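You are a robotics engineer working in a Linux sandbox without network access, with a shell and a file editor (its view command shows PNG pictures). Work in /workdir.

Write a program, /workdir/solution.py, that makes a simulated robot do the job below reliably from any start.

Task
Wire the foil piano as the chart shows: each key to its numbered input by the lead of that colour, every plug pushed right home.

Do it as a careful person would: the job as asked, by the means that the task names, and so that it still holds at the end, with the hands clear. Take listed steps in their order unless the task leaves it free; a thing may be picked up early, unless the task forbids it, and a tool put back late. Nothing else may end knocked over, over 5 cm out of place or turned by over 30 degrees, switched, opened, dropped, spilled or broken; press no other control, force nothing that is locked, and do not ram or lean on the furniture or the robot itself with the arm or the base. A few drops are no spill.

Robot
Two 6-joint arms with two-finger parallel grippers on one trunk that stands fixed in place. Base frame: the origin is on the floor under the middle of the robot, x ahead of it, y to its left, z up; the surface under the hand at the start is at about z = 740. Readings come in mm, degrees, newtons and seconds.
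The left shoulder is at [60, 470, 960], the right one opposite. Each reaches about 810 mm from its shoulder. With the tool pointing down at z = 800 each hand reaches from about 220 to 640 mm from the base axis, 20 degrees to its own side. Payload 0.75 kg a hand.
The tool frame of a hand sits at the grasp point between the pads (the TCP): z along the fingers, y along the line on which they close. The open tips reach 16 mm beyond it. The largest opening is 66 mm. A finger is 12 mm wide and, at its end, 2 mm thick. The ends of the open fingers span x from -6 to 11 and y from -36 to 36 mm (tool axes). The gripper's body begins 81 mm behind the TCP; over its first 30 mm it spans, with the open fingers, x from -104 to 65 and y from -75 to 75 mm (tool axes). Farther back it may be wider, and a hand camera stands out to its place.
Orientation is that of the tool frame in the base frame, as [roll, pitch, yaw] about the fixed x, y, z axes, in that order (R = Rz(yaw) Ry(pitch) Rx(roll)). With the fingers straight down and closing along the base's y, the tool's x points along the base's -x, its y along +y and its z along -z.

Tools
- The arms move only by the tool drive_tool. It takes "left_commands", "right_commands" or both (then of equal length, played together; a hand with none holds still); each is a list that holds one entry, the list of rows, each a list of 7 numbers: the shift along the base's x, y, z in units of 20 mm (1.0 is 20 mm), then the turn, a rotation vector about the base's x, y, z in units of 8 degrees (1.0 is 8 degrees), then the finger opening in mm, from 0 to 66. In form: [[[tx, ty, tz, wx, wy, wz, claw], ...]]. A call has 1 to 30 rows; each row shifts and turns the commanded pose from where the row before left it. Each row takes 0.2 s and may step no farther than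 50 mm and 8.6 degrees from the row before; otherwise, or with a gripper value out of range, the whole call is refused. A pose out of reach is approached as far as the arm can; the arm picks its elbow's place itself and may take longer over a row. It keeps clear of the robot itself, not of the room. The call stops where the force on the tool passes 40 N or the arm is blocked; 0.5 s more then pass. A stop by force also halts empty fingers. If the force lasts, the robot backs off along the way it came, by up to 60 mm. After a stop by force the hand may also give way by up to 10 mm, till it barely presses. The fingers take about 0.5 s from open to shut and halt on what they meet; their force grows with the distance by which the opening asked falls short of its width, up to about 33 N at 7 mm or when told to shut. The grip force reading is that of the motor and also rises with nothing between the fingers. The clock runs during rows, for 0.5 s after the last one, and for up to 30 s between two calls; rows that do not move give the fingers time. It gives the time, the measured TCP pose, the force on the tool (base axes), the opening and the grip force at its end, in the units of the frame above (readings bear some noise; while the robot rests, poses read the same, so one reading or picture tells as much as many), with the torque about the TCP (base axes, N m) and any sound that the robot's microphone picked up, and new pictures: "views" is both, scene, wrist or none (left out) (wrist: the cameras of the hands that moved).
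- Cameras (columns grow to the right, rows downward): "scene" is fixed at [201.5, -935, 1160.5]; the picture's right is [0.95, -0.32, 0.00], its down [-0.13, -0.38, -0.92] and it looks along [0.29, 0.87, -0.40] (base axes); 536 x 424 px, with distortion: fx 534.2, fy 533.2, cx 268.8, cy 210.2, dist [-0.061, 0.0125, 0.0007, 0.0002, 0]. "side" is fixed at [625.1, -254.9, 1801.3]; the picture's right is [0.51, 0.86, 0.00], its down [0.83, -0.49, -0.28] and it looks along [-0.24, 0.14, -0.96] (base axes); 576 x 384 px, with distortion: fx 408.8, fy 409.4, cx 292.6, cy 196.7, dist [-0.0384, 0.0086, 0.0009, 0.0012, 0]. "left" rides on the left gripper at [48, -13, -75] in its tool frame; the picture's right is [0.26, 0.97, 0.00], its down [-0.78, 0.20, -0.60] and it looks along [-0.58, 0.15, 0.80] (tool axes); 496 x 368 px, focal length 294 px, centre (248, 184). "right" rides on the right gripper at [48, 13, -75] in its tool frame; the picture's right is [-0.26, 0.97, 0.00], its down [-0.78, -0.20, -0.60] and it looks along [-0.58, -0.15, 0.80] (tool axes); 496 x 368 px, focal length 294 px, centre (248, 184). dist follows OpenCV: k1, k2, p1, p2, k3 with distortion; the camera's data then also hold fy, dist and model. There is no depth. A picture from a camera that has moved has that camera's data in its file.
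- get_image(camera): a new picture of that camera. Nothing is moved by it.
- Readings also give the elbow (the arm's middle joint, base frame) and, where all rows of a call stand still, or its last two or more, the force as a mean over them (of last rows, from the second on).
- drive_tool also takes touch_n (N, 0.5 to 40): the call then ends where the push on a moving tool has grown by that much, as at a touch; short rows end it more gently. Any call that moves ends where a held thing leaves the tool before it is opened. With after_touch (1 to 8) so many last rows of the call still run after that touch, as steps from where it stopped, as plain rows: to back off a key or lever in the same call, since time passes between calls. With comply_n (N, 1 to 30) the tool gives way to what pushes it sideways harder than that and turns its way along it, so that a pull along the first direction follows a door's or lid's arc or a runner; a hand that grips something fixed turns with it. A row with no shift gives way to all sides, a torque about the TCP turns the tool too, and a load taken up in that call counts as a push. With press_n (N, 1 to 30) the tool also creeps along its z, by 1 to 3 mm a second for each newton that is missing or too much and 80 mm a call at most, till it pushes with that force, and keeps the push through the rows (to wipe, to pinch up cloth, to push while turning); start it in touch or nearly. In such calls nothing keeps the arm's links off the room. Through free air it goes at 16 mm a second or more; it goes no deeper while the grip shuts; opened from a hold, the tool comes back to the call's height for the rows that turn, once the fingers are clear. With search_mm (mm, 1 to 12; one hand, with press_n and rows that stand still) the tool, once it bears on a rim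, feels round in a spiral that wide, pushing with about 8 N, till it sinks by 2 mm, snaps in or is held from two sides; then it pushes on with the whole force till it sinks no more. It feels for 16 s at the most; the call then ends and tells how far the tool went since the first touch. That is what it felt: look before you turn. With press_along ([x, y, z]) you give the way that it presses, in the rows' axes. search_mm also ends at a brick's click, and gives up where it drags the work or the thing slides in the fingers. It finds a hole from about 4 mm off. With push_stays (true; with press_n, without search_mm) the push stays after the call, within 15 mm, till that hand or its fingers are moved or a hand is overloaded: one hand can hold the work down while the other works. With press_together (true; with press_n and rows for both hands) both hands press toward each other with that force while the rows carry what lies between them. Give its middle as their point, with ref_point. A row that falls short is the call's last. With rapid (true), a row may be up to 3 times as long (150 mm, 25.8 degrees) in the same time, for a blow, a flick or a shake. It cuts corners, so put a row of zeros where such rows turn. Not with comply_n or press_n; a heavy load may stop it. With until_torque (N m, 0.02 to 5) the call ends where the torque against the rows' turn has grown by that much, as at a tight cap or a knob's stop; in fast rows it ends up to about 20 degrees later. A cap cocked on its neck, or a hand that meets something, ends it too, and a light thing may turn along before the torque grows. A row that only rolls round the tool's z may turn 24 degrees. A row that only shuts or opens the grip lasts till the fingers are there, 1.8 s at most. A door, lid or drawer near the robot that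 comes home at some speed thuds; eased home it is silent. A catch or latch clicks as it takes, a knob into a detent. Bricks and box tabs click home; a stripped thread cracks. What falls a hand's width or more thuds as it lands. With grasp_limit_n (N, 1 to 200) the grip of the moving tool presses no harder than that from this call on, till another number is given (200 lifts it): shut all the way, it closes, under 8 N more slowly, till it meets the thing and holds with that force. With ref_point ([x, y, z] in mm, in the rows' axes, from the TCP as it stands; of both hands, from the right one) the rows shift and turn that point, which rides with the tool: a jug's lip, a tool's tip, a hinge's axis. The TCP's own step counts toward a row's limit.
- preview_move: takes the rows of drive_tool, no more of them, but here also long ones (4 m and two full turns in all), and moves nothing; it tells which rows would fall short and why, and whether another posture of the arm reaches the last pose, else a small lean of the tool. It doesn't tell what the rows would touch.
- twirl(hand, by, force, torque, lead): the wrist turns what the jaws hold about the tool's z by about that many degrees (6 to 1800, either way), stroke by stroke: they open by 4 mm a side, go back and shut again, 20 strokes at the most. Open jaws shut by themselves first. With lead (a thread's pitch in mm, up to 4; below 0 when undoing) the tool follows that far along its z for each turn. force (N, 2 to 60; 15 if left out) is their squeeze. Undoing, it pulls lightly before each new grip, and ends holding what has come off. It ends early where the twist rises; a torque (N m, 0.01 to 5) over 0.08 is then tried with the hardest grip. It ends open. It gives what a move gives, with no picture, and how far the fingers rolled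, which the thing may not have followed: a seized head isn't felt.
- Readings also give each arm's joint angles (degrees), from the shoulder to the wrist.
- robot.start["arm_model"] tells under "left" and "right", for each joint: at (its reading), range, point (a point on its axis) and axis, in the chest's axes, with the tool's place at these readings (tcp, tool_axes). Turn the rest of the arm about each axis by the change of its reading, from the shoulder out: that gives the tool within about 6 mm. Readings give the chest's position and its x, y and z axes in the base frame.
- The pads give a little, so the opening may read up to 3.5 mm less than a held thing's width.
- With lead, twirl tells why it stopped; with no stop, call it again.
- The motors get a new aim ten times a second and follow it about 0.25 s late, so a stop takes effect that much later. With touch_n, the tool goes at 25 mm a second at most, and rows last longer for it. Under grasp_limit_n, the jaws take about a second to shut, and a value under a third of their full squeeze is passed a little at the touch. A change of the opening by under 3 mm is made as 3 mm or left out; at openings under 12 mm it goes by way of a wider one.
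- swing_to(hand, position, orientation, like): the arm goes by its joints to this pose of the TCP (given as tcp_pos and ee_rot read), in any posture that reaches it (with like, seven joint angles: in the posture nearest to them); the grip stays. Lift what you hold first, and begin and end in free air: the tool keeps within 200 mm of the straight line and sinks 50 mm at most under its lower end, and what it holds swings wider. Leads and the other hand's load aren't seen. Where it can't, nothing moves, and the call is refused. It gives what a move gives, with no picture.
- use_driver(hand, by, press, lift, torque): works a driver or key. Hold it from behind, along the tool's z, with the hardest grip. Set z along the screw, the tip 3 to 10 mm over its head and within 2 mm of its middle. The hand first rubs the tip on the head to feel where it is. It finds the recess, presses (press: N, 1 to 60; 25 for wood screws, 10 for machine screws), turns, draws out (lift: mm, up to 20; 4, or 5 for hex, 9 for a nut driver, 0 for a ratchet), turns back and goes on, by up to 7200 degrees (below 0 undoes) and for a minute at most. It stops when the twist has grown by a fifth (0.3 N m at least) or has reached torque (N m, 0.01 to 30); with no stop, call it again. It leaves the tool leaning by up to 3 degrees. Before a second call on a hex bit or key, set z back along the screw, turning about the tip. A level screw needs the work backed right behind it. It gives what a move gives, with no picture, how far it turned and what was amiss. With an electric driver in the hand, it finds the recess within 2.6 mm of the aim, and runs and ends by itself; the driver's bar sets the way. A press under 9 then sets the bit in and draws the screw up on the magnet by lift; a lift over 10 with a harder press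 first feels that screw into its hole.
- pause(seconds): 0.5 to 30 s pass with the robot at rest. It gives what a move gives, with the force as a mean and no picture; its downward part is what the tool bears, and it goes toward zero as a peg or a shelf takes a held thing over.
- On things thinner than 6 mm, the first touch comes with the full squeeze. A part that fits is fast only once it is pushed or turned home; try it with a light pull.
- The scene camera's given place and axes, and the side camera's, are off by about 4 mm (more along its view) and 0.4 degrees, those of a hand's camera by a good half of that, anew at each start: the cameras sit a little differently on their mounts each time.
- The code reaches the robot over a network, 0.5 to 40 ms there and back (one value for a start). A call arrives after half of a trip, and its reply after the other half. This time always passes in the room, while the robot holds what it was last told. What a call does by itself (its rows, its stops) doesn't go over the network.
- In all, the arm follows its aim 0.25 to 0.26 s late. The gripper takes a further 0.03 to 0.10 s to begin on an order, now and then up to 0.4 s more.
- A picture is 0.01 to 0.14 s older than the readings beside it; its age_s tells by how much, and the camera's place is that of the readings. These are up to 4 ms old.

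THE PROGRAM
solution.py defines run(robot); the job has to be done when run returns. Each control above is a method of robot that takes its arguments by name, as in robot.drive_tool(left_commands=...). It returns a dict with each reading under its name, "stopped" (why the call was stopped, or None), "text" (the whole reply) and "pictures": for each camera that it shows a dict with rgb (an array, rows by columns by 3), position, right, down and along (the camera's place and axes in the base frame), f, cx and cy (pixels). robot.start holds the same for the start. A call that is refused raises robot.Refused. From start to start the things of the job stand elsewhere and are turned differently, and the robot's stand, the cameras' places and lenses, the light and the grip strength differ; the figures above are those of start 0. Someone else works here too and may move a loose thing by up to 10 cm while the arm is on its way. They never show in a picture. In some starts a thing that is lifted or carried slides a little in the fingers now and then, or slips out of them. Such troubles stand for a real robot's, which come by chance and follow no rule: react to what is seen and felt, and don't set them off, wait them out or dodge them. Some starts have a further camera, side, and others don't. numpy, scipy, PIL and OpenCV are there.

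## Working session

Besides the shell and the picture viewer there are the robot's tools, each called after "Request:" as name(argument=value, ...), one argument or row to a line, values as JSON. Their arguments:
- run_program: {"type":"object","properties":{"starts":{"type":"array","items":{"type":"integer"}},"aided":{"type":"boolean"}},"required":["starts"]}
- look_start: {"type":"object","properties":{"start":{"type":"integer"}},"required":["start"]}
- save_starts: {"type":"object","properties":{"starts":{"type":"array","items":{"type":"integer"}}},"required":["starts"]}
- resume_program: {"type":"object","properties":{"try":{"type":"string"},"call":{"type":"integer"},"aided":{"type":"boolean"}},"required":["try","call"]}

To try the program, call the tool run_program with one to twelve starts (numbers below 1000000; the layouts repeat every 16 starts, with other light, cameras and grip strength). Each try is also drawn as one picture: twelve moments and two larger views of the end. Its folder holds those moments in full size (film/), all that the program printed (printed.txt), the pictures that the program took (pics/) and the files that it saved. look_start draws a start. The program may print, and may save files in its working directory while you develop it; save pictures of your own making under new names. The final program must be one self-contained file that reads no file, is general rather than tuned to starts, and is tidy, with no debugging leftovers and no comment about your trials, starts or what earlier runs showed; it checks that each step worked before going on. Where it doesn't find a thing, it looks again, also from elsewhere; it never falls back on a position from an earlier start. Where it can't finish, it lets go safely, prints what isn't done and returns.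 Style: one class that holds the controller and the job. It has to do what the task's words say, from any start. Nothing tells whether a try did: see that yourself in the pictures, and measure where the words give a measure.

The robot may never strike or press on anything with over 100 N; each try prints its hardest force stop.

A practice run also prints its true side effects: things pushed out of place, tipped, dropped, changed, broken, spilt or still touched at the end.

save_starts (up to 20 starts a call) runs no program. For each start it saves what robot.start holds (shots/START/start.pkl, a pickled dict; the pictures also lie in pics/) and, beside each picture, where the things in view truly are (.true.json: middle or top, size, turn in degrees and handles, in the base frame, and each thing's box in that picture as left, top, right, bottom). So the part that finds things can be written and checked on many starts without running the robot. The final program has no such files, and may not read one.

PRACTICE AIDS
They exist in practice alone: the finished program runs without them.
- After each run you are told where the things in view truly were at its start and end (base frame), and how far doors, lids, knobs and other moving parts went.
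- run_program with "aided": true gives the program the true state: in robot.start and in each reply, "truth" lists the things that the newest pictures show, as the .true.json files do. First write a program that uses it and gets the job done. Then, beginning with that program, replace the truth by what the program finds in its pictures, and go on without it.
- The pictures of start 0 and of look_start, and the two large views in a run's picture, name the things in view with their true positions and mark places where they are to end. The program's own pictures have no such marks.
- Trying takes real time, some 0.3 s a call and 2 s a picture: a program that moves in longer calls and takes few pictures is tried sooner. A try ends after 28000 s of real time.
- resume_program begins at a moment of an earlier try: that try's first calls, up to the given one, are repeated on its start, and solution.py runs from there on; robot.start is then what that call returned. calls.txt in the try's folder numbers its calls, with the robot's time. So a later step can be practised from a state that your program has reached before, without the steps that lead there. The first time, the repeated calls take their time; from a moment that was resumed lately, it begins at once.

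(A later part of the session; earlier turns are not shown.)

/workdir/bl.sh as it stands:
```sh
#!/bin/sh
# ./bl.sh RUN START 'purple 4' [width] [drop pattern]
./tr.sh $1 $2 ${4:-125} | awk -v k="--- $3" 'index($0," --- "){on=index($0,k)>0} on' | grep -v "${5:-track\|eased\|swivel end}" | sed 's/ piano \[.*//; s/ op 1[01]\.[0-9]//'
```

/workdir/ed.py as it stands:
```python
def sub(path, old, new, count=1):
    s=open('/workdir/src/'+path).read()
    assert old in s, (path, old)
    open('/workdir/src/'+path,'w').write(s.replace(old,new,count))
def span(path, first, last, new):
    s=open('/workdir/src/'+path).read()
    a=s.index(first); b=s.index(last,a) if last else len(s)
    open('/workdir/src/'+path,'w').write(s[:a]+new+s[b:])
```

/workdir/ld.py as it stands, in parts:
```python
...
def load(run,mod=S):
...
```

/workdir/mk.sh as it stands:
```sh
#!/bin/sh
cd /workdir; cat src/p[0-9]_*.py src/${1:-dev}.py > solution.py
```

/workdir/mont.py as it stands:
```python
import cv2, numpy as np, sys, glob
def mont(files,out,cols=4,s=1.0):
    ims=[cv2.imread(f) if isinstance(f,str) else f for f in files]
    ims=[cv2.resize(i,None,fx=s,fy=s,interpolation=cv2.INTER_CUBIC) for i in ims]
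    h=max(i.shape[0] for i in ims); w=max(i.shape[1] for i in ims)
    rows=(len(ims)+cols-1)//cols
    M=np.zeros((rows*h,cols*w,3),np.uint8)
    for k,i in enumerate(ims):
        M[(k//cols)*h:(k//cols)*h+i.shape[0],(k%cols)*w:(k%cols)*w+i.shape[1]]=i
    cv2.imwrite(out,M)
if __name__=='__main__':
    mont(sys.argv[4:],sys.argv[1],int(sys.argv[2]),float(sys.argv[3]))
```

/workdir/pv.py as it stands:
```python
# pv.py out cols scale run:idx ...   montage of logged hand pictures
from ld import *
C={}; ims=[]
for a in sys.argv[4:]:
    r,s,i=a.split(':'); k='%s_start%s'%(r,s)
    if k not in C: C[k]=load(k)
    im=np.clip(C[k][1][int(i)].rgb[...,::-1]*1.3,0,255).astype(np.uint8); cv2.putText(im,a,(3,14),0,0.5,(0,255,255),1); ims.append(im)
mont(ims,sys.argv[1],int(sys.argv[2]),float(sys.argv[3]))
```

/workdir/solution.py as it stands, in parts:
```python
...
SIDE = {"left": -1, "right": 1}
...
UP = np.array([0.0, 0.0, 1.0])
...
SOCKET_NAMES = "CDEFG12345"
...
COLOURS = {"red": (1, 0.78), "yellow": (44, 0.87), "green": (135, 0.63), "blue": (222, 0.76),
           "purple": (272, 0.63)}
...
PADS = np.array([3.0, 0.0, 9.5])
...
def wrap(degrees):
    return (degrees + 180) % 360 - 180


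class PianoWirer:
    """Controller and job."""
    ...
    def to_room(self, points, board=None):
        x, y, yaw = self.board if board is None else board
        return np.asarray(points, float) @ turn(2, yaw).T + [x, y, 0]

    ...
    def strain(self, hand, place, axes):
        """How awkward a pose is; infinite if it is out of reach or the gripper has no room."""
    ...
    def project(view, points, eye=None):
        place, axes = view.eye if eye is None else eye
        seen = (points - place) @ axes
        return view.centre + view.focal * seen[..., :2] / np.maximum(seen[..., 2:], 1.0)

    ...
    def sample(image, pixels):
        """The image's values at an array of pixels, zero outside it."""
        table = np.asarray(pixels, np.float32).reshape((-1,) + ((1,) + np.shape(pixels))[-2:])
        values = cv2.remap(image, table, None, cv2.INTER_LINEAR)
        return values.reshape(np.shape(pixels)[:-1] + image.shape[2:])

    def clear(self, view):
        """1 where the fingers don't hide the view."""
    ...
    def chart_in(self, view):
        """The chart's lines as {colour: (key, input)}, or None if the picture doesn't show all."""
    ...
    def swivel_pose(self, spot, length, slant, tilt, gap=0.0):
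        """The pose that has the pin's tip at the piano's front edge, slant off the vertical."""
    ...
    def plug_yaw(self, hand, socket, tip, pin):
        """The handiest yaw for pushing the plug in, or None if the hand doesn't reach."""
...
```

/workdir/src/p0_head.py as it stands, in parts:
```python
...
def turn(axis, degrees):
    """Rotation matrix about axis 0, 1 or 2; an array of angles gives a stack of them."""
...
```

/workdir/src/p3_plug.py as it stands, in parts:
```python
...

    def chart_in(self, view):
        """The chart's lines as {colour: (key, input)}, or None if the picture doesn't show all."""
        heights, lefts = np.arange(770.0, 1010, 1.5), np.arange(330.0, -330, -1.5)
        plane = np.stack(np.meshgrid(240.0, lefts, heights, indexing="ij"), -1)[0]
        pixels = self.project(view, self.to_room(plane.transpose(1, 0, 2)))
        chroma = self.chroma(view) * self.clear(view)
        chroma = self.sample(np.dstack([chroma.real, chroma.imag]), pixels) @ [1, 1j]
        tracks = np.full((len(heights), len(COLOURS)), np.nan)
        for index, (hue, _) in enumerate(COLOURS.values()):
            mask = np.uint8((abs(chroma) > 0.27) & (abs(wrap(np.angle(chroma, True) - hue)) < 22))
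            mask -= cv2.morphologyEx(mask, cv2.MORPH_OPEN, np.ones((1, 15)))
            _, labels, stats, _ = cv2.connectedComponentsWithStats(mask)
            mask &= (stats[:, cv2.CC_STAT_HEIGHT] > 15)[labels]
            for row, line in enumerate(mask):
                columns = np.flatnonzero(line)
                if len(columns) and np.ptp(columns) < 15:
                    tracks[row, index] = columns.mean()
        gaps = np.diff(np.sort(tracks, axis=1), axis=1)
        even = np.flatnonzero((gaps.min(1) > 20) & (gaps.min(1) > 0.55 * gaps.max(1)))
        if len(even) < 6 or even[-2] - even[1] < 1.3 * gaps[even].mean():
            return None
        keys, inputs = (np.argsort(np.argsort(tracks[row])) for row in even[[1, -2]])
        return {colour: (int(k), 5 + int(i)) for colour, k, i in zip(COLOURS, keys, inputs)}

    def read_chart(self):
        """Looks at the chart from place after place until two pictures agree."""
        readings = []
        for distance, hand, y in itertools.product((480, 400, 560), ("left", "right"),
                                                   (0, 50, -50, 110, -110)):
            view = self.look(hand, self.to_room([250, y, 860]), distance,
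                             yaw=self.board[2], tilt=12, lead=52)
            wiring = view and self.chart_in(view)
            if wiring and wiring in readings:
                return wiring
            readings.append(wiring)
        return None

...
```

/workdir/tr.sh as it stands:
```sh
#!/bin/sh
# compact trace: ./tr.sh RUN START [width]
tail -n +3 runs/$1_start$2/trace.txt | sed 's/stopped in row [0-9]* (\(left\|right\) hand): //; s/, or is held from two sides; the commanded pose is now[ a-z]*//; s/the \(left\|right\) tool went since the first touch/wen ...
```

View /tmp/a.png

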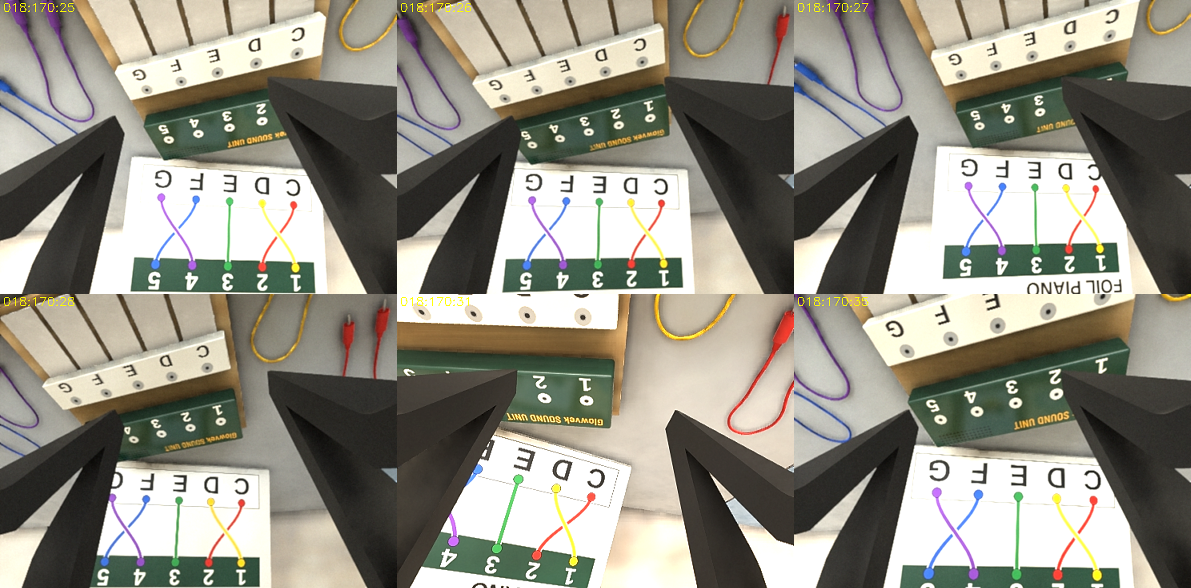

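```bash
cd /workdir && cat > t30.py <<'EOF'
from ld import *
from solution import *
w,V=load('018_start170')
ims=[]
for i in (25,27,35):
    view=V[i]; self=w
    heights, lefts = np.arange(770.0, 1010, 1.5), np.arange(330.0, -330, -1.5)
    plane = np.stack(np.meshgrid(240.0, lefts, heights, indexing="ij"), -1)[0]
    pixels = self.project(view, self.to_room(plane.transpose(1, 0, 2)))
    chroma = self.chroma(view) * self.clear(view)
    chroma = self.sample(np.dstack([chroma.real, chroma.imag]), pixels) @ [1, 1j]
    rgb=self.sample(view.rgb,pixels)
    out=np.zeros_like(rgb)
    for index, (hue, _) in enumerate(COLOURS.values()):
        mask = np.uint8((abs(chroma) > 0.27) & (abs(wrap(np.angle(chroma, True) - hue)) < 22))
        out[mask>0]=[(255,0,0),(255,255,0),(0,255,0),(0,0,255),(255,0,255)][index]
    ims+= [rgb[::-1,:,::-1],out[::-1,:,::-1]]
    print(w.chart_in(view), w.white)
mont(ims,'/tmp/a.png',2,1.3)
EOF
python3 t30.py
```

```text
None {'left': array([1.1, 1. , 0.9], dtype=float32), 'right': array([1.1, 1. , 0.9], dtype=float32)}
None {'left': array([1.1, 1. , 0.9], dtype=float32), 'right': array([1.1, 1. , 0.9], dtype=float32)}
None {'left': array([1.1, 1. , 0.9], dtype=float32), 'right': array([1.1, 1. , 0.9], dtype=float32)}
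```

View /tmp/a.png

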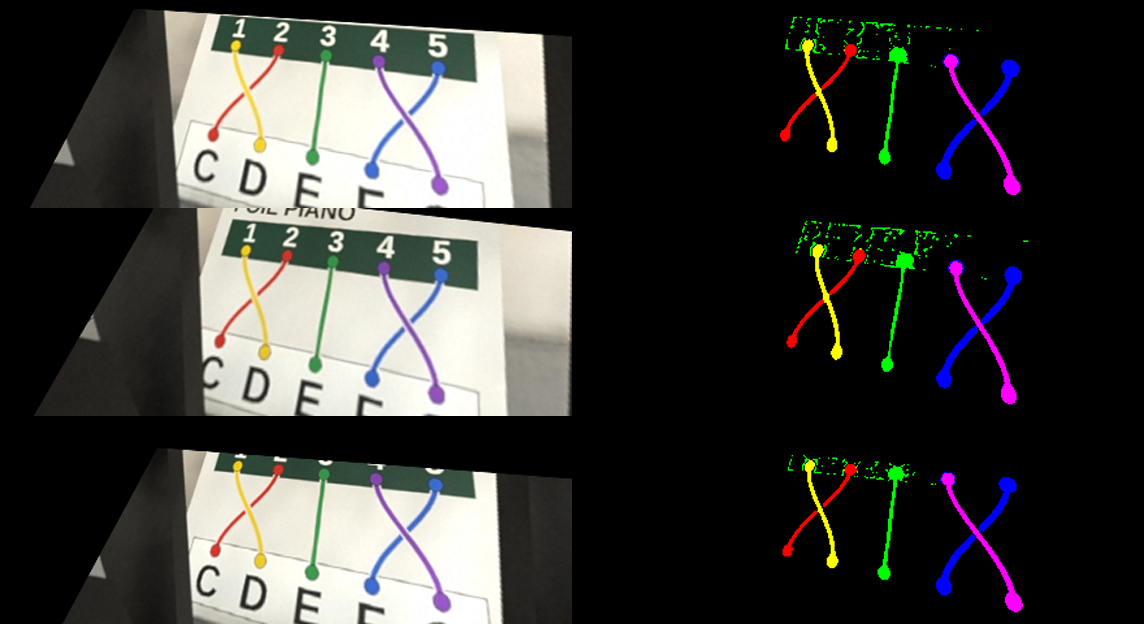

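```bash
cd /workdir && cp -r src /tmp/src_bak3 && python3 - <<'EOF'
from ed import *
sub('p3_plug.py','''    def chart_in(self, view):
        """The chart's lines as {colour: (key, input)}, or None if the picture doesn't show all."""
        heights, lefts = np.arange(770.0, 1010, 1.5), np.arange(330.0, -330, -1.5)
        plane = np.stack(np.meshgrid(240.0, lefts, heights, indexing="ij"), -1)[0]
        pixels = self.project(view, self.to_room(plane.transpose(1, 0, 2)))
''','''    def chart_in(self, view, askew):
        """The lines of a chart turned by about askew as {colour: (key, input)}, or None."""
        heights, lefts = np.arange(770.0, 1010, 1.5), np.arange(330.0, -330, -1.5)
        plane = np.stack(np.meshgrid(0.0, lefts, heights, indexing="ij"), -1)[0].transpose(1, 0, 2)
        pixels = self.project(view, self.to_room(plane @ turn(2, askew).T + [240, 0, 0]))
''')
sub('p3_plug.py','''            wiring = view and self.chart_in(view)
''','''            tries = (self.chart_in(view, askew) for askew in (0, 15, -15, 30, -30) if view)
            wiring = next(filter(None, tries), None)
''')
EOF
./mk.sh; cat > t30.py <<'EOF'
from ld import *
good={'red':(0,6),'yellow':(1,5),'green':(2,7),'blue':(3,9),'purple':(4,8)}
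import re
for d in sorted(glob.glob('runs/01[78]_start*')):
    n=int(re.search(r'/(\d+) t\d+ chart',open(d+'/trace.txt').read())[1])
    w,V=load(d[5:]); w.board=V[n].board
    out=[]
    for v in V[22:n+1]:
        r=[w.chart_in(v,a) for a in (0,15,-15,30,-30)]
        out.append(''.join('.' if x is None else '+' if x==good else 'X' for x in r))
    print(d[5:],' '.join(out))
EOF
python3 t30.py
```

```text
017_start0 
017_start1 ++... +++..
017_start11 ..... ++... ++...
017_start5 +.+.. +....
018_start160 
018_start161 ..... +++.. +++..
018_start162 
018_start163 ..... +.+.+ ..... +.+.+
018_start164 ..... +.+..
018_start166 ..... ..... ..... ..... +++.. +++..
018_start168 
018_start169 ..... ..... ..... +.+.. ..... ..... ..... +.+.+
018_start170 ..+.+ ..... ..+.+ ..+.+ ..+.+ ..+.+ ..+.+ ..... ..... ..... ..+.+ ..... ..+.+ ..+.+ ..+.+ ....+ ..... ..... +.+.. ..... ..+.+ ..... ..+.+ ..+.+ ..+.+ ..+.+ ..+.+ .....
018_start172 +.+..
018_start173 
018_start175 ..... ..... ++... ..... +++..
```

```bash
cd /workdir && ./bl.sh 018 162 'yellow D' 150; ./bl.sh 018 164 'red C' 150;  ./bl.sh 018 169 'red 2' 150 | head -30
```

```text
70/29 t153 --- yellow D
72/30 t161 found [-22.2 212.5 746.6] 179.1 9.8 1.0
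75/31 t167 examined r q 1.00 at [-22. 212.8 745.9] yaw 176 slope 2 | err [-3.1 0.6 -0.1] tilt 92 true 90
79/31 t173 lowered by 3.6 raised -0.1
81/31 t177 hoist [-84.7 186.1 1120. ]
84/32 t186 picked r q 0.95 lean 109.4 mid [7.8 -0.5 8.4] | err [-2.8 0.8 2.2] tilt 100 true 97
84/32 t186 piano moved? [2.7 -3.8 -0.4] [1, 3, 4, 5, 13, 14, 15, 16, 18, 19]
84/32 t186 lay down right [-125. 180. 755.5]
91/33 t203 found [-17.7 231.1 744.2] 96.9 -3.1 1.0
95/34 t218 examined l q 1.00 at [-18.9 229.8 744.2] yaw 99 slope 0 | err [-2.3 0.6 -1.8] tilt 90 true 90
102/34 t228 lowered by 1.7 raised -1.8
104/34 t232 lay down left [-85. 180. 755.5]
114/35 t262 found [-101.7 166.7 746.3] -173.1 -5.9 1.0
117/36 t267 examined r q 1.00 at [-101.1 166.7 746. ] yaw -172 slope -12 | err [-1.6 0.9 -1.5] tilt 78 true 85
125/36 t279 lowered by 12.3 raised -0.0
126/36 t281 missed 23.0 22.7
128/37 t283 found [-100.7 168.8 744.5] -167.0 -7.9 1.0
131/38 t288 examined r q 1.00 at [-101. 168.8 745.7] yaw -166 slope -12 | err [-1.5 1.8 -1.8] tilt 78 true 86
135/38 t294 lowered by 13.5 raised -0.3
136/38 t296 missed 23.0 22.3
138/39 t298 found [-101. 168.9 745.9] -166.2 -9.5 1.0
141/40 t303 examined r q 0.97 at [-100.7 169. 746.6] yaw -165 slope -11 | err [-1.2 1. -0.8] tilt 79 true 86
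147/40 t311 lowered by 15.0 raised 0.6
148/40 t313 missed 23.0 23.0
150/41 t316 found [-100.3 169.8 744.6] -163.8 -9.1 1.0
153/42 t320 examined r q 0.89 at [-99.8 170.1 747.2] yaw -163 slope -3 | err [-0.3 1.9 0.1] tilt 87 true 86
161/42 t332 lowered by 14.0 raised 1.2
162/42 t334 missed 23.0 23.0
293/63 t605 --- red C
296/64 t617 found [-135.2 323.9 743.3] 177.5 -2.3 1.0
299/65 t622 examined l q 1.00 at [-135.1 324.4 743.5] yaw 178 slope 0 | err [-0.2 2.5 -2.5] tilt 90 true 90
304/65 t631 lowered by 2.3 raised -2.5
306/65 t634 hoist [-94.8 233.3 1120. ]
307/65 t639 lay down left [-125.7 177.5 755.5]
314/66 t654 found [-75. 233.3 743.9] 92.3 -10.3 1.0
317/67 t660 examined l q 0.97 at [-75.8 232.8 744.5] yaw 94 slope -4 | err [-1. 1. -2.6] tilt 86 true 85
321/67 t666 lowered by 2.0 raised -1.5
323/67 t670 lay down left [-125.7 177.5 755.5]
331/68 t686 found [-123.4 192. 742.1] 139.4 0.3 1.0
334/69 t691 examined l q 0.97 at [-123.8 192.4 745.6] yaw 137 slope -14 | err [-0.8 2.3 -2.9] tilt 76 true 81
338/69 t697 lowered by 13.1 raised -0.4
339/69 t699 missed 23.0 23.1
341/70 t702 found [-124.1 193.8 740.2] 139.6 3.9 1.0
344/71 t708 examined l q 0.89 at [-122.9 193.1 743.5] yaw 138 slope 1 | err [0.9 -0.1 -2.4] tilt 91 true 90
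350/71 t717 lowered by 14.1 raised -2.5
351/71 t718 missed 23.0 23.4
353/72 t722 found [-125.6 194.6 743.8] 139.9 -0.4 1.0
356/73 t727 examined l q 0.82 at [-123.9 194.4 743.6] yaw 141 slope 9 | err [0.9 1.1 -2.1] tilt 99 true 90
364/73 t739 lowered by 14.7 raised -2.4
365/73 t741 missed 23.0 22.8
367/74 t744 found [-128. 195.8 744.9] 139.4 0.1 1.0
370/75 t749 examined l q 1.00 at [-125.6 195.3 741.8] yaw 139 slope 3 | err [1.1 1. -4. ] tilt 93 true 90
375/75 t757 lowered by 14.0 raised -4.2
376/75 t759 missed 23.0 23.4
337/73 t669 --- red 2
339/74 t675 found [107. 142.2 746.5] 128.1 1.0 0.9
344/76 t685 found [103. 144.1 748.4] 124.6 1.2 0.9
349/78 t694 examined l q 0.89 at [97.7 143.2 753.7] yaw 102 slope -6 | err [1.1 -2.1 -8.6] tilt 84 true 37
352/78 t698 drive the force on the tool passed its limit at 50 N (the readings are from after the []
353/78 t700 lowered by 37.5 raised 7.7
354/78 t702 missed 23.0 23.5
356/79 t706 found [103.1 144.7 744.9] 117.7 -5.7 1.0
361/81 t715 examined l q 0.97 at [98.5 142.2 753.2] yaw 102 slope 9 | err [1. -1.9 -7.5] tilt 99 true 35
365/81 t721 drive the force on the tool passed its limit at 45 N (the readings are from after the []
366/81 t723 lowered by 26.4 raised 7.2
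367/81 t725 missed 23.0 22.6
369/82 t729 found [104.3 145.7 744.8] 115.6 -8.7 1.0
374/84 t738 examined l q 0.95 at [100.1 142.8 754.1] yaw 99 slope 3 | err [1.6 -2.2 -7.8] tilt 93 true 37
377/84 t743 drive the force on the tool passed its limit at 50 N (the readings are from after the []
378/84 t744 lowered by 36.3 raised 8.1
379/84 t746 missed 23.0 22.8
381/85 t750 found [105.4 145.3 743. ] 115.4 -8.6 1.0
386/87 t759 examined l q 1.00 at [101.8 141.6 751.6] yaw 99 slope -5 | err [2.4 -2.4 -9.5] tilt 85 true 34
393/87 t770 lowered by 18.8 raised 5.6
394/87 t772 missed 23.0 23.5
396/88 t776 found [111. 139.5 745.8] 111.7 -9.4 1.0
401/90 t784 examined l q 0.95 at [105.5 137.4 755.3] yaw 97 slope 7 | err [1.7 -7.7 -6.5] tilt 97 true 35
404/90 t788 drive the force on the tool passed its limit at 43 N (the readings are from after the []
405/90 t790 lowered by 26.8 raised -8.7
406/90 t792 missed 23.0 23.5
408/91 t796 found [105.5 139.7 759.9] 115.2 -8.4 0.9
413/93 t804 examined l q 1.00 at [103.5 139.7 765.2] yaw 100 slope 16 | err [0.7 -4.6 3.7] tilt 106 true 35
420/93 t814 lowered by 18.4 raised 1.2
421/93 t816 missed 23.0 22.6
```

```bash
cd /workdir && python3 pv.py /tmp/a.png 3 0.8 018:162:35 018:162:36 018:162:42 018:164:68 018:164:69 018:164:75 018:169:74 018:169:78 018:169:79
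```

```text
(no output)
```

View /tmp/a.png

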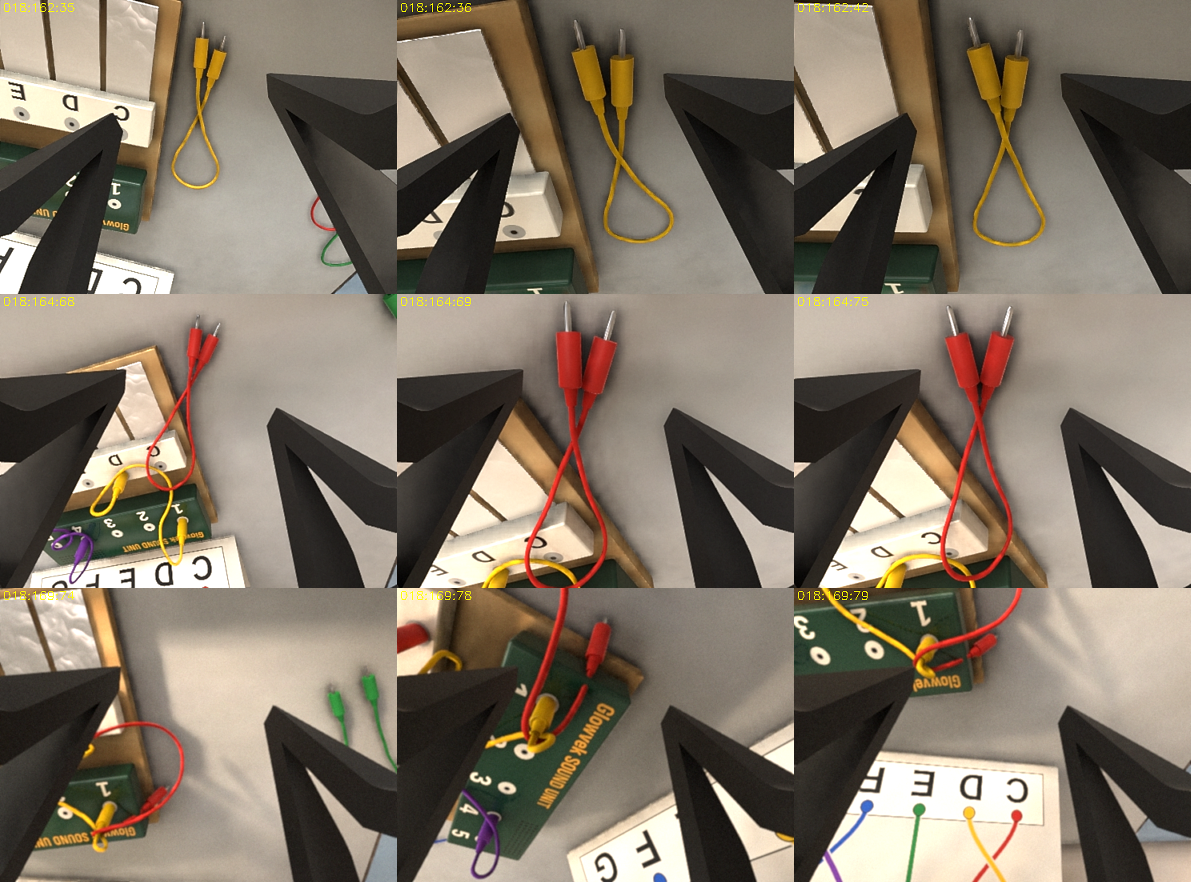

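```bash
cd /workdir && cat > t31.py <<'EOF'
import sys,re,glob
run=sys.argv[1]
for d in sorted(glob.glob('runs/%s_start*'%run)):
    L=[l for l in open(d+'/trace.txt').read().split('\n') if not re.search('track|swivel end|limit|hoist|drawn|piano moved|engaged|drive|push',l)]; name=''
    for k,l in enumerate(L):
        if ' --- ' in l: name=l.split('--- ')[1]; name=name[0]+name[-1]
        if 'lay down' in l:
            p=L[k-1]; p=re.sub(r' piano \[.*| \| err.*?\]','',p); p=re.sub(' +',' ',p).replace('[ ','[')
            print(d[-3:],name,l.split()[4][0],p[:100])
EOF
python3 t31.py 018
```

```text
160 yD l 80/31 t174 lowered by 2.8 raised 0.2
160 y1 l 150/40 t330 lowered by 2.1 raised 1.9
160 rC l 342/66 t742 lowered by 2.9 raised -0.0
160 r2 l 428/79 t934 lowered by 2.9 raised 4.3
160 gE l 600/102 t1290 lowered by 1.6 raised -3.8
160 g3 l 670/112 t1436 lowered by 1.6 raised -0.2
162 yD r 84/32 t186 picked r q 0.95 lean 109.4 mid [7.8 -0.5 8.4] op 10.8 tilt 100 true 97
162 yD l 102/34 t228 lowered by 1.7 raised -1.8
162 b5 r 326/67 t680 swivelled r q 0.99 lean 14.8 mid [5.7 -0.6 7.6] op 11.2 tilt 16 true 16
162 rC l 399/77 t827 lowered by 1.7 raised -1.9
162 rC l 417/79 t868 lowered by 2.2 raised -0.1
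162 gE l 586/101 t1271 lowered by 3.5 raised -2.1
163 p4 r 159/46 t322 swivelled r q 1.00 lean 69.6 mid [5.7 -0.6 6. ] op 11.0 tilt 31 true 41
163 p4 r 195/52 t392 swivelled r q 0.95 lean 69.2 mid [6.7 -0.6 5.6] op 10.7 tilt 31 true 43
163 r2 l 517/98 t1067 swivelled l q 1.00 lean 19.2 mid [10.5 -1.2 6.9] op 11.0 tilt 11 true 11
163 g3 l 660/118 t1353 lost True 36
164 y1 l 137/40 t291 lowered by 2.2 raised -2.3
164 rC l 304/65 t631 lowered by 2.3 raised -2.5
164 rC l 321/67 t666 lowered by 2.0 raised -1.5
164 bF r 450/87 t938 at r q 0.95 true-sock [17.1 -4.2 11.8] tilt 3 true 2
164 bF r 539/100 t1152 at r q 1.00 true-sock [10.3 1.1 24.8] tilt 1 true 1
164 gE l 670/120 t1415 lowered by 2.8 raised -0.0
164 gE r 703/124 t1493 swivelled r q 1.00 lean 13.4 mid [8.4 0.9 4.3] op 10.9 tilt 17 true 17
164 gE r 786/137 t1696 at r q 1.00 true-sock [4.5 -14.7 24.8] tilt 1 true 1
166 bF r 447/91 t989 at r q 0.97 true-sock [7.6 3.8 24.8] tilt 1 true 3
166 bF r 528/103 t1183 at r q 0.97 true-sock [5.7 0.7 24.8] tilt 1 true 1
168 pG r 91/33 t198 swivelled r q 0.99 lean 14.2 mid [6.6 1. 9.4] op 11.1 tilt 16 true 17
168 pG r 121/37 t263 swivelled r q 0.80 lean 13.5 mid [7.8 1.3 7.8] op 11.1 tilt 17 true 16
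168 y1 l 343/68 t726 swivelled l q 1.00 lean 69.9 mid [8.9 -0.8 6.5] op 10.7 tilt 31 true 40
168 r2 l 473/85 t988 lowered by 1.6 raised 3.1
168 gE l 647/108 t1335 lowered by 2.4 raised -2.0
168 gE l 665/111 t1377 lowered by 2.9 raised 4.8
169 r2 l 482/102 t936 swivelled left NONE 11.0
169 g3 l 746/139 t1482 swivelled l q 1.00 lean 23.9 mid [11.8 -0. 4.9] op 11.0 tilt 7 true 5
169 g3 l 830/151 t1646 hover l q 1.00 lean 41.4 mid [6.2 0.4 9.1] op 11.0 yaw -22 tilt 4 true 1
172 yD l 100/34 t214 swivelled l q 0.88 lean 9.2 mid [8.5 -1.3 7.5] op 11.0 tilt 22 true 21
172 y1 l 185/47 t399 picked l q 0.97 lean 12.6 mid [9.8 -1.2 5.7] op 11.0 tilt 5 true 5
172 y1 l 374/74 t783 swivelled left NONE 11.0
172 y1 l 422/82 t885 swivelled l q 0.97 lean 58.6 mid [1.6 -1.5 8.2] op 11.0 tilt 28 true 33
172 y1 l 485/92 t1011 swivelled l q 0.76 lean 49.4 mid [6.5 -1.2 7.3] op 11.0 tilt 11 true 19
172 b5 r 652/115 t1355 swivelled r q 0.97 lean 31.7 mid [0.6 -0.4 0.6] op 11.0 tilt 2 true 1
172 p4 r 778/136 t1612 swivelled r q 0.97 lean 24.5 mid [4.1 -0.1 1.4] op 11.0 tilt 6 true 8
173 yD l 269/60 t557 lowered by 2.1 raised 1.1
173 yD l 288/62 t597 lowered by 1.0 raised 0.8
173 yD l 307/64 t631 lowered by 2.5 raised 0.6
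173 yD l 325/66 t664 lowered by 1.6 raised 1.0
173 y1 l 405/77 t854 lowered by 3.0 raised -1.5
173 y1 l 425/79 t892 lowered by 1.7 raised -0.7
173 y1 l 441/81 t922 lowered by 2.3 raised -1.3
173 y1 l 460/83 t956 lowered by 2.4 raised -1.0
173 y1 l 480/85 t992 lowered by 1.7 raised -0.4
173 y1 l 497/87 t1023 lowered by 1.7 raised -0.6
173 yD r 566/97 t1171 at r q 1.00 true-sock [1.1 -0.2 17.8] tilt 1 true 1
173 rC l 699/118 t1422 lowered by 2.1 raised -1.4
173 rC l 718/121 t1461 lowered by 1.3 raised 0.9
173 rC l 736/123 t1494 lowered by 2.0 raised 1.6
173 rC l 754/125 t1528 lowered by 2.2 raised 0.9
173 rC l 770/127 t1559 lowered by 2.0 raised 1.3
173 rC l 790/129 t1595 lowered by 1.7 raised -0.1
173 gE l 811/131 t1632 lowered by 1.5 raised -0.6
173 gE l 829/133 t1670 lowered by 5.0 raised -0.0
173 gE l 849/135 t1707 lowered by 3.7 raised -1.0
173 gE l 867/137 t1740 lowered by 4.0 raised -1.1
175 p4 r 156/45 t311 swivelled r q 0.84 lean 10.6 mid [9.4 1.2 5. ] op 11.3 tilt 20 true 19
175 r2 l 626/114 t1297 swivelled l q 1.00 lean 93.0 mid [10.1 0.3 7.2] op 11.0 tilt 55 true 54
175 r2 l 668/120 t1376 swivelled l q 0.97 lean 81.1 mid [6.4 0.7 8.1] op 11.0 tilt 44 true 41
175 r2 l 712/126 t1457 swivelled l q 0.97 lean 68.6 mid [5.3 0.7 5.8] op 10.7 tilt 31 true 37
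175 r2 l 753/131 t1526 swivelled l q 1.00 lean 91.7 mid [6. 0.5 7.9] op 11.0 tilt 53 true 53
175 r2 l 794/140 t1611 picked l q 0.74 lean 3.0 mid [3.5 -0.3 10.5] op 11.3 tilt 3 true 107
```

```bash
cd /workdir && ls shots/0 shots/0/pics; cat > t32.py <<'EOF'
from ld import *
from solution import *
class R: pass
def world(n):
    st=pickle.load(open('shots/%d/start.pkl'%n,'rb')); r=R(); r.start=st; w=PianoWirer(r); w.say=lambda *a:None
    T={}
    for f in glob.glob('shots/%d/**/*.true.json'%n,recursive=True):
        J=json.load(open(f)); J=J if isinstance(J,list) else J.get('things',J)
        for t in J: T[t['name'],tuple(t.get('centre',[]))]=t
    p=[t for t in T.values() if 'piano' in t['name'] and 'chart' not in t['name']][0]
    w.board=np.array([*p['centre'][:2],wrap(p['yaw']+90)]); w.T=T
    return w
if __name__=='__main__':
  for n in range(16):
    w=world(n); out=[]
    for hand in SIDE:
        for amax in (20,30,40):
            best=0
            for tilt in (38,34,30,26,22,18):
                if any(sum(w.strain(hand,*w.swivel_pose((y,a),29,s,t)) for s,t in ((90-tilt,tilt),(22-min(tilt,30),min(tilt,30))))<np.inf for y in range(-120,121,20) for a in range(-amax,amax+1,10)): best=tilt; break
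            out.append(best)
    print(n,w.board,w.shoulder['left'],out,''.join(SOCKET_NAMES[k] for k in range(10) if w.plug_yaw('left',k,PADS+30*turn(1,30)@UP,turn(1,30)@UP) is not None),''.join(SOCKET_NAMES[k] for k in range(10) if w.plug_yaw('right',k,PADS+30*turn(1,30)@UP,turn(1,30)@UP) is not None))
EOF
python3 t32.py
```

```text
shots/0:
pics
start.pkl

shots/0/pics:
000_left.json
000_left.png
000_left.true.json
000_right.json
000_right.png
000_right.true.json
000_scene.json
000_scene.png
000_scene.true.json
000_side.json
000_side.png
000_side.true.json
0 [ 509. -148.    6.] [ 60. 470. 960.] [0, 0, 38, 38, 38, 38] C CDEFG12345
1 [403.  -1.  -4.] [ 60. 470. 960.] [38, 38, 38, 38, 38, 38] CDEFG1234 CDEFG2345
2 [ 438. -179.    3.] [ 60. 470. 960.] [26, 34, 38, 38, 38, 38] C CDEFG12345
3 [423. -64.   5.] [ 60. 470. 960.] [38, 38, 38, 38, 38, 38] CDEF123 CDEFG12345
4 [ 487. -137.    3.] [ 60. 470. 960.] [30, 34, 38, 38, 38, 38] CD CDEFG12345
5 [436.  10.   4.] [ 60. 470. 960.] [38, 38, 38, 38, 38, 38] CDEFG1234 CDEFG345
6 [405.  43.  -2.] [ 60. 470. 960.] [38, 38, 38, 38, 38, 38] CDEFG12345 DEFG345
7 [421. -53.   4.] [ 60. 470. 960.] [38, 38, 38, 38, 38, 38] CDEF123 CDEFG12345
8 [ 444. -116.    7.] [ 60. 470. 960.] [38, 38, 38, 38, 38, 38] CD1 CDEFG12345
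9 [452.   4.   5.] [ 60. 470. 960.] [38, 38, 38, 38, 38, 38] CDEFG123 CDEFG345
10 [ 457. -115.   10.] [ 60. 470. 960.] [38, 38, 38, 38, 38, 38] CD1 CDEFG12345
11 [396. -80.  -3.] [ 60. 470. 960.] [38, 38, 38, 38, 38, 38] CDEF123 CDEFG12345
12 [464. -52.  -4.] [ 60. 470. 960.] [38, 38, 38, 38, 38, 38] CDEF12 CDEFG2345
13 [482. -79.  -1.] [ 60. 470. 960.] [38, 38, 38, 38, 38, 38] CDE1 CDEFG2345
14 [408. -18.   1.] [ 60. 470. 960.] [38, 38, 38, 38, 38, 38] CDEFG1234 CDEFG2345
15 [435.   3.   4.] [ 60. 470. 960.] [38, 38, 38, 38, 38, 38] CDEFG1234 CDEFG345
```

```bash
cd /workdir && cat > t33.py <<'EOF'
import sys,re,glob,numpy as np
np.set_printoptions(precision=0,suppress=True,linewidth=200)
run=sys.argv[1]
for d in sorted(glob.glob('runs/%s_start*'%run)):
    L=open(d+'/trace.txt').read().split('\n'); name=None; out=[]
    for k,l in enumerate(L):
        if ' --- ' in l: name=l.split('--- ')[1]; name=name[0]+name[-1]
        m=re.search(r'examined (.).* at \[(.*?)\] yaw (\S+).*true (\S+)',l)
        if m and name and name[1].isdigit():
            p=np.array(m[2].split(),float); out.append('%s%s(%d,%d,%d y%s t%s)'%(name,m[1],p[0],p[1],p[2]-746,m[3],m[4])); name=None
    print(d[-3:],' '.join(out))
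EOF
python3 t33.py 018; python3 t33.py 017; cat runs/018_start162/printed.txt
```

```text
160 y1l(-45,179,1 y132 t75) p4r(-49,-206,1 y-130 t86) r2l(-21,198,4 y85 t68) b5r(-3,-196,0 y-93 t81) g3l(-69,216,0 y87 t80)
161 p4r(-38,-231,0 y-126 t90) y1l(-34,203,0 y74 t86) b5r(-2,-169,4 y-92 t73) r2l(-8,165,4 y106 t74) g3l(10,165,6 y94 t73)
162 p4r(-38,-221,0 y-121 t90) b5r(-7,-206,0 y-98 t83) r2r(-145,224,-3 y132 t90) g3r(-139,178,0 y84 t84)
163 p4r(-47,-179,2 y-85 t75) y1l(-43,184,1 y82 t77) b5r(-37,-203,4 y-113 t71) r2l(11,179,2 y94 t75) g3l(26,164,7 y83 t73)
164 y1l(-60,224,-2 y105 t89) p4r(30,-189,0 y-73 t81) b5r(-18,-160,-2 y133 t90)
166 y1l(-57,182,2 y90 t77) p4r(-8,-196,2 y-98 t79) r2l(25,214,-1 y33 t90) b5r(-35,-158,0 y8 t90) g3l(-3,172,5 y97 t73)
168 p4r(-130,-161,2 y-68 t75) y1l(-54,184,1 y94 t76) r2l(7,181,3 y93 t75) b5r(-2,-192,0 y-94 t78) g3r(-166,208,1 y112 t90)
169 p4r(-60,-221,-2 y-136 t90) y1l(-24,187,6 y68 t67) r2l(97,143,7 y102 t37) r2l(-45,222,1 y180 t90) b5r(-42,-197,0 y-125 t82) g3l(-11,172,4 y118 t74)
170 
172 y1l(-34,196,3 y91 t68) y1l(-51,198,-2 y45 t90) b5r(-15,-203,0 y-106 t80) p4r(5,-173,4 y-88 t73)
173 p4r(0,-200,0 y-89 t84) b5r(-8,-196,0 y-96 t78) y1l(-82,228,-1 y117 t90) y1r(-123,-149,0 y165 t90)
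175 p4r(-3,-187,3 y-99 t77) p4r(-87,-220,1 y178 t99) y1l(-54,172,4 y99 t72) b5r(-11,-202,1 y-106 t74) r2l(83,158,-1 y-42 t90) r2l(-3,172,0 y-38 t90)
rt0 y1r(-156,206,-2 y98 t90) p4r(-74,-213,0 y-102 t90) r2l(-67,274,-2 y114 t90) b5r(-23,-208,0 y-113 t83) g3l(-2,211,0 y116 t84)
rt1 y1l(-59,200,0 y138 t86) b5r(39,-208,2 y-68 t75) r2l(81,168,-1 y-68 t90) g3l(26,164,8 y85 t70)
t11 y1l(-55,195,0 y134 t84) p4r(-69,-226,0 y-98 t90) r2l(-65,174,2 y71 t78) b5r(-17,-200,1 y-105 t79) g3r(-107,71,21 y140 t78)
rt5 y1l(-35,201,0 y82 t81) p4r(-65,-224,0 y89 t90) r2l(26,171,2 y92 t74) b5r(11,-208,0 y-95 t82)
filled 8 heard {'snap'} calls 711 pics 124 cpu 83 clock 1533.5
```

```bash
cd /workdir && ./bl.sh 018 169 'green 3' 135 'track\|eased\|swivel end\|found\|push' | head -60; ./bl.sh 018 172 'yellow 1' 135 'track\|eased\|swivel end\|found\|push\|pull'| head -24
```

```text
713/134 t1420 --- green 3
718/136 t1432 examined l q 0.95 at [-11.6 172.6 750. ] yaw 118 slope 5 | err [-2.6 1.2 1.1] tilt 95 true 74
724/136 t1442 lowered by 3.1 raised 4.0
728/137 t1450 picked l q 0.97 lean 74.2 mid [10.4 0.6 7.6] | err [-3.4 1.3 -0.3] tilt 58 true 59
735/138 t1465 swivelled l q 0.97 lean 74.8 mid [10.8 0.6 6.6] | err [-0.9 -0.1 -1.6] tilt 36 true 36
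741/138 t1474 limit 3 aim 33
746/139 t1482 swivelled l q 1.00 lean 23.9 mid [11.8 -0. 4.9] | err [0.9 0.8 0.2] tilt 7 true 5
746/139 t1482 lay down left [-85. 180. 755.5]
758/141 t1511 examined l q 1.00 at [-84.3 173.9 748. ] yaw 173 slope 5 | err [-2.1 0.8 1.2] tilt 95 true 85
761/141 t1516 lowered by 3.2 raised 2.0
765/142 t1524 picked l q 0.89 lean 86.0 mid [7.5 -0. 7.5] | err [-5.7 1.7 1.6] tilt 70 true 69
776/143 t1544 swivelled l q 0.92 lean 91.4 mid [7.7 -0.1 6.2] | err [1.8 0.8 -0. ] tilt 53 true 46
784/143 t1555 limit 5 aim 33
789/144 t1563 swivelled l q 0.89 lean 35.0 mid [8. 0. 5.1] | err [1.6 1. -0.1] tilt 4 true 5
793/145 t1573 hover l q 1.00 lean 36.3 mid [6.5 0.5 9. ] yaw -32 | err [-2.1 2.4 -0.7] tilt 1 true 2
802/145 t1586 lowered tip [4.4 -0.3 -0.8] rot [-0.3 -1.4 -0.1] F [0.9 0.2 1.6]
803/145 t1586 drive None ['went: [-5.7, 1.4, 0.0]']
803/145 t1604 searched tip [2.8 -3.3 -0.8] rot [-0.9 -2.7 -0.6] F [-7.8 0.5 6.6]
804/146 t1604 at l q 1.00 true-sock [0.9 -4.5 25. ] | err [-1.1 1.2 -0.4] tilt 3 true 1
804/146 t1604 engaged? [2.2 3.2 0.7] 44.0 1.0
809/147 t1614 picked l q 1.00 lean 39.1 mid [7. 0.2 7.5] | err [-3.7 1.6 0.6] tilt 23 true 22
812/148 t1619 hover l q 0.97 lean 37.3 mid [6.5 0.5 9.1] yaw -23 | err [-1.3 1.9 -1.1] tilt 2 true 1
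821/148 t1632 lowered tip [-0.3 0.4 -4.6] rot [0.2 0. -0. ] F [-0.6 -0.2 1.9]
822/149 t1632 at l q 0.97 true-sock [2.1 -1.6 22. ] | err [-2.2 2. -1.1] tilt 0 true 1
822/149 t1632 engaged? [5.3 -1.7 3.4] 47.4 1.0
827/150 t1641 picked l q 1.00 lean 37.4 mid [6.8 0.2 7.7] | err [-5. 0.6 0.3] tilt 21 true 22
830/151 t1646 hover l q 1.00 lean 41.4 mid [6.2 0.4 9.1] yaw -22 | err [-1.6 1.8 -1. ] tilt 4 true 1
830/151 t1646 lay down left [-85. 180. 755.5]
841/153 t1672 examined l q 1.00 at [-71. 157.9 745.3] yaw -144 slope -1 | err [-1.3 1.4 -0.8] tilt 89 true 90
846/153 t1679 lowered by 15.8 raised -0.7
847/153 t1681 missed 23.0 23.3
852/155 t1692 examined l q 1.00 at [-70.6 158.2 744.7] yaw -145 slope -1 | err [-0.9 1.7 -1.3] tilt 89 true 90
860/155 t1703 lowered by 13.1 raised -1.3
861/155 t1705 missed 23.0 23.5
866/157 t1717 examined l q 1.00 at [-70.6 158.3 744.9] yaw -145 slope -1 | err [-0.9 1.8 -1.1] tilt 89 true 90
870/157 t1723 lowered by 12.7 raised -1.1
871/157 t1725 missed 23.0 22.6
876/159 t1736 examined l q 1.00 at [-70.9 157.9 745.3] yaw -145 slope -0 | err [-2.2 1.5 -0.7] tilt 90 true 90
880/159 t1742 lowered by 12.8 raised -0.7
881/159 t1744 missed 23.0 23.0
156/41 t336 --- yellow 1
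161/43 t347 examined l q 1.00 at [-34.6 196. 749.2] yaw 91 slope -5 | err [-2.7 -0.3 -1.9] tilt 85 true 68
165/43 t354 lowered by 1.8 raised 3.2
169/44 t363 picked l q 1.00 lean 75.5 mid [8.5 -1.1 6.7] | err [-3. -0.4 -0.5] tilt 60 true 53
174/44 t377 limit 7 aim 30
179/45 t385 swivelled l q 0.74 lean 23.2 mid [7.2 0.6 11.5] | err [-7.3 -0.4 -4.3] tilt 7 true 18
183/46 t395 hover l q 0.98 lean 14.3 mid [8.8 -0.9 7.9] yaw -26 | err [-2.3 -0. -2.5] tilt 9 true 11
185/47 t399 picked l q 0.97 lean 12.6 mid [9.8 -1.2 5.7] | err [-2.8 -0.8 -0.5] tilt 5 true 5
185/47 t399 lay down left [-85. 180. 755.5]
196/49 t425 examined l q 1.00 at [-46.9 158.9 744.2] yaw -139 slope 2 | err [-3.2 -0.7 -1.7] tilt 92 true 90
203/49 t435 lowered by 12.1 raised -1.8
204/49 t437 missed 23.0 22.6
209/51 t447 examined l q 1.00 at [-46.8 159.2 743.2] yaw -139 slope -6 | err [-3.1 -0.4 -3. ] tilt 84 true 90
214/51 t455 lowered by 13.9 raised -2.8
215/51 t456 missed 23.0 22.9
220/53 t466 examined l q 1.00 at [-47.1 159. 743.9] yaw -138 slope 1 | err [-3.5 -0.5 -2.1] tilt 91 true 90
228/53 t479 lowered by 11.2 raised -2.1
229/53 t481 missed 23.0 23.2
234/55 t491 examined l q 1.00 at [-47.2 159. 744.2] yaw -139 slope 1 | err [-3.6 -0.6 -1.8] tilt 91 true 90
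239/55 t499 lowered by 13.3 raised -1.8
240/55 t500 missed 23.0 22.6
245/57 t511 examined l q 1.00 at [-47. 158.7 744.6] yaw -138 slope 2 | err [-3.4 -0.8 -1.3] tilt 92 true 90
249/57 t517 lowered by 13.2 raised -1.4
250/57 t519 missed 23.0 22.6
```

```bash
cd /workdir && ./bl.sh 018 175 'purple 4' 135 'track\|eased\|swivel end\|found\|push\|pull'| head -14; python3 pv.py /tmp/a.png 3 0.8 018:172:48 018:172:49 018:169:152 018:169:153 018:175:46 018:175:47
```

```text
129/41 t259 --- purple 4
134/43 t269 examined r q 1.00 at [-3.4 -187.4 749.6] yaw -99 slope -10 | err [-4.6 -0.8 0.3] tilt 80 true 77
139/43 t277 lowered by 1.1 raised 3.6
143/44 t287 picked r q 1.00 lean 82.3 mid [9.1 0.7 5.7] | err [-1.9 -0.8 1.1] tilt 74 true 69
151/44 t304 limit 5 aim 30
156/45 t311 swivelled r q 0.84 lean 10.6 mid [9.4 1.2 5. ] | err [-0.3 -0.3 3.2] tilt 20 true 19
156/45 t311 lay down right [-85. -180. 755.5]
175/49 t366 examined r q 1.00 at [-36.7 -154.4 751.2] yaw 31 slope -1 | err [-5.2 0.9 3.1] tilt 89 true 81
183/49 t378 lowered by 11.8 raised 5.2
184/49 t380 missed 23.0 23.2
190/51 t397 examined r q 1.00 at [-35.9 -150.3 741.3] yaw 5 slope -7 | err [-7.4 0.4 -7. ] tilt 83 true 97
194/51 t403 drive the force on the tool passed its limit at 42 N (the readings are from after the []
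195/51 t405 lowered by 21.7 raised -4.7
196/51 t407 missed 23.0 22.9
```

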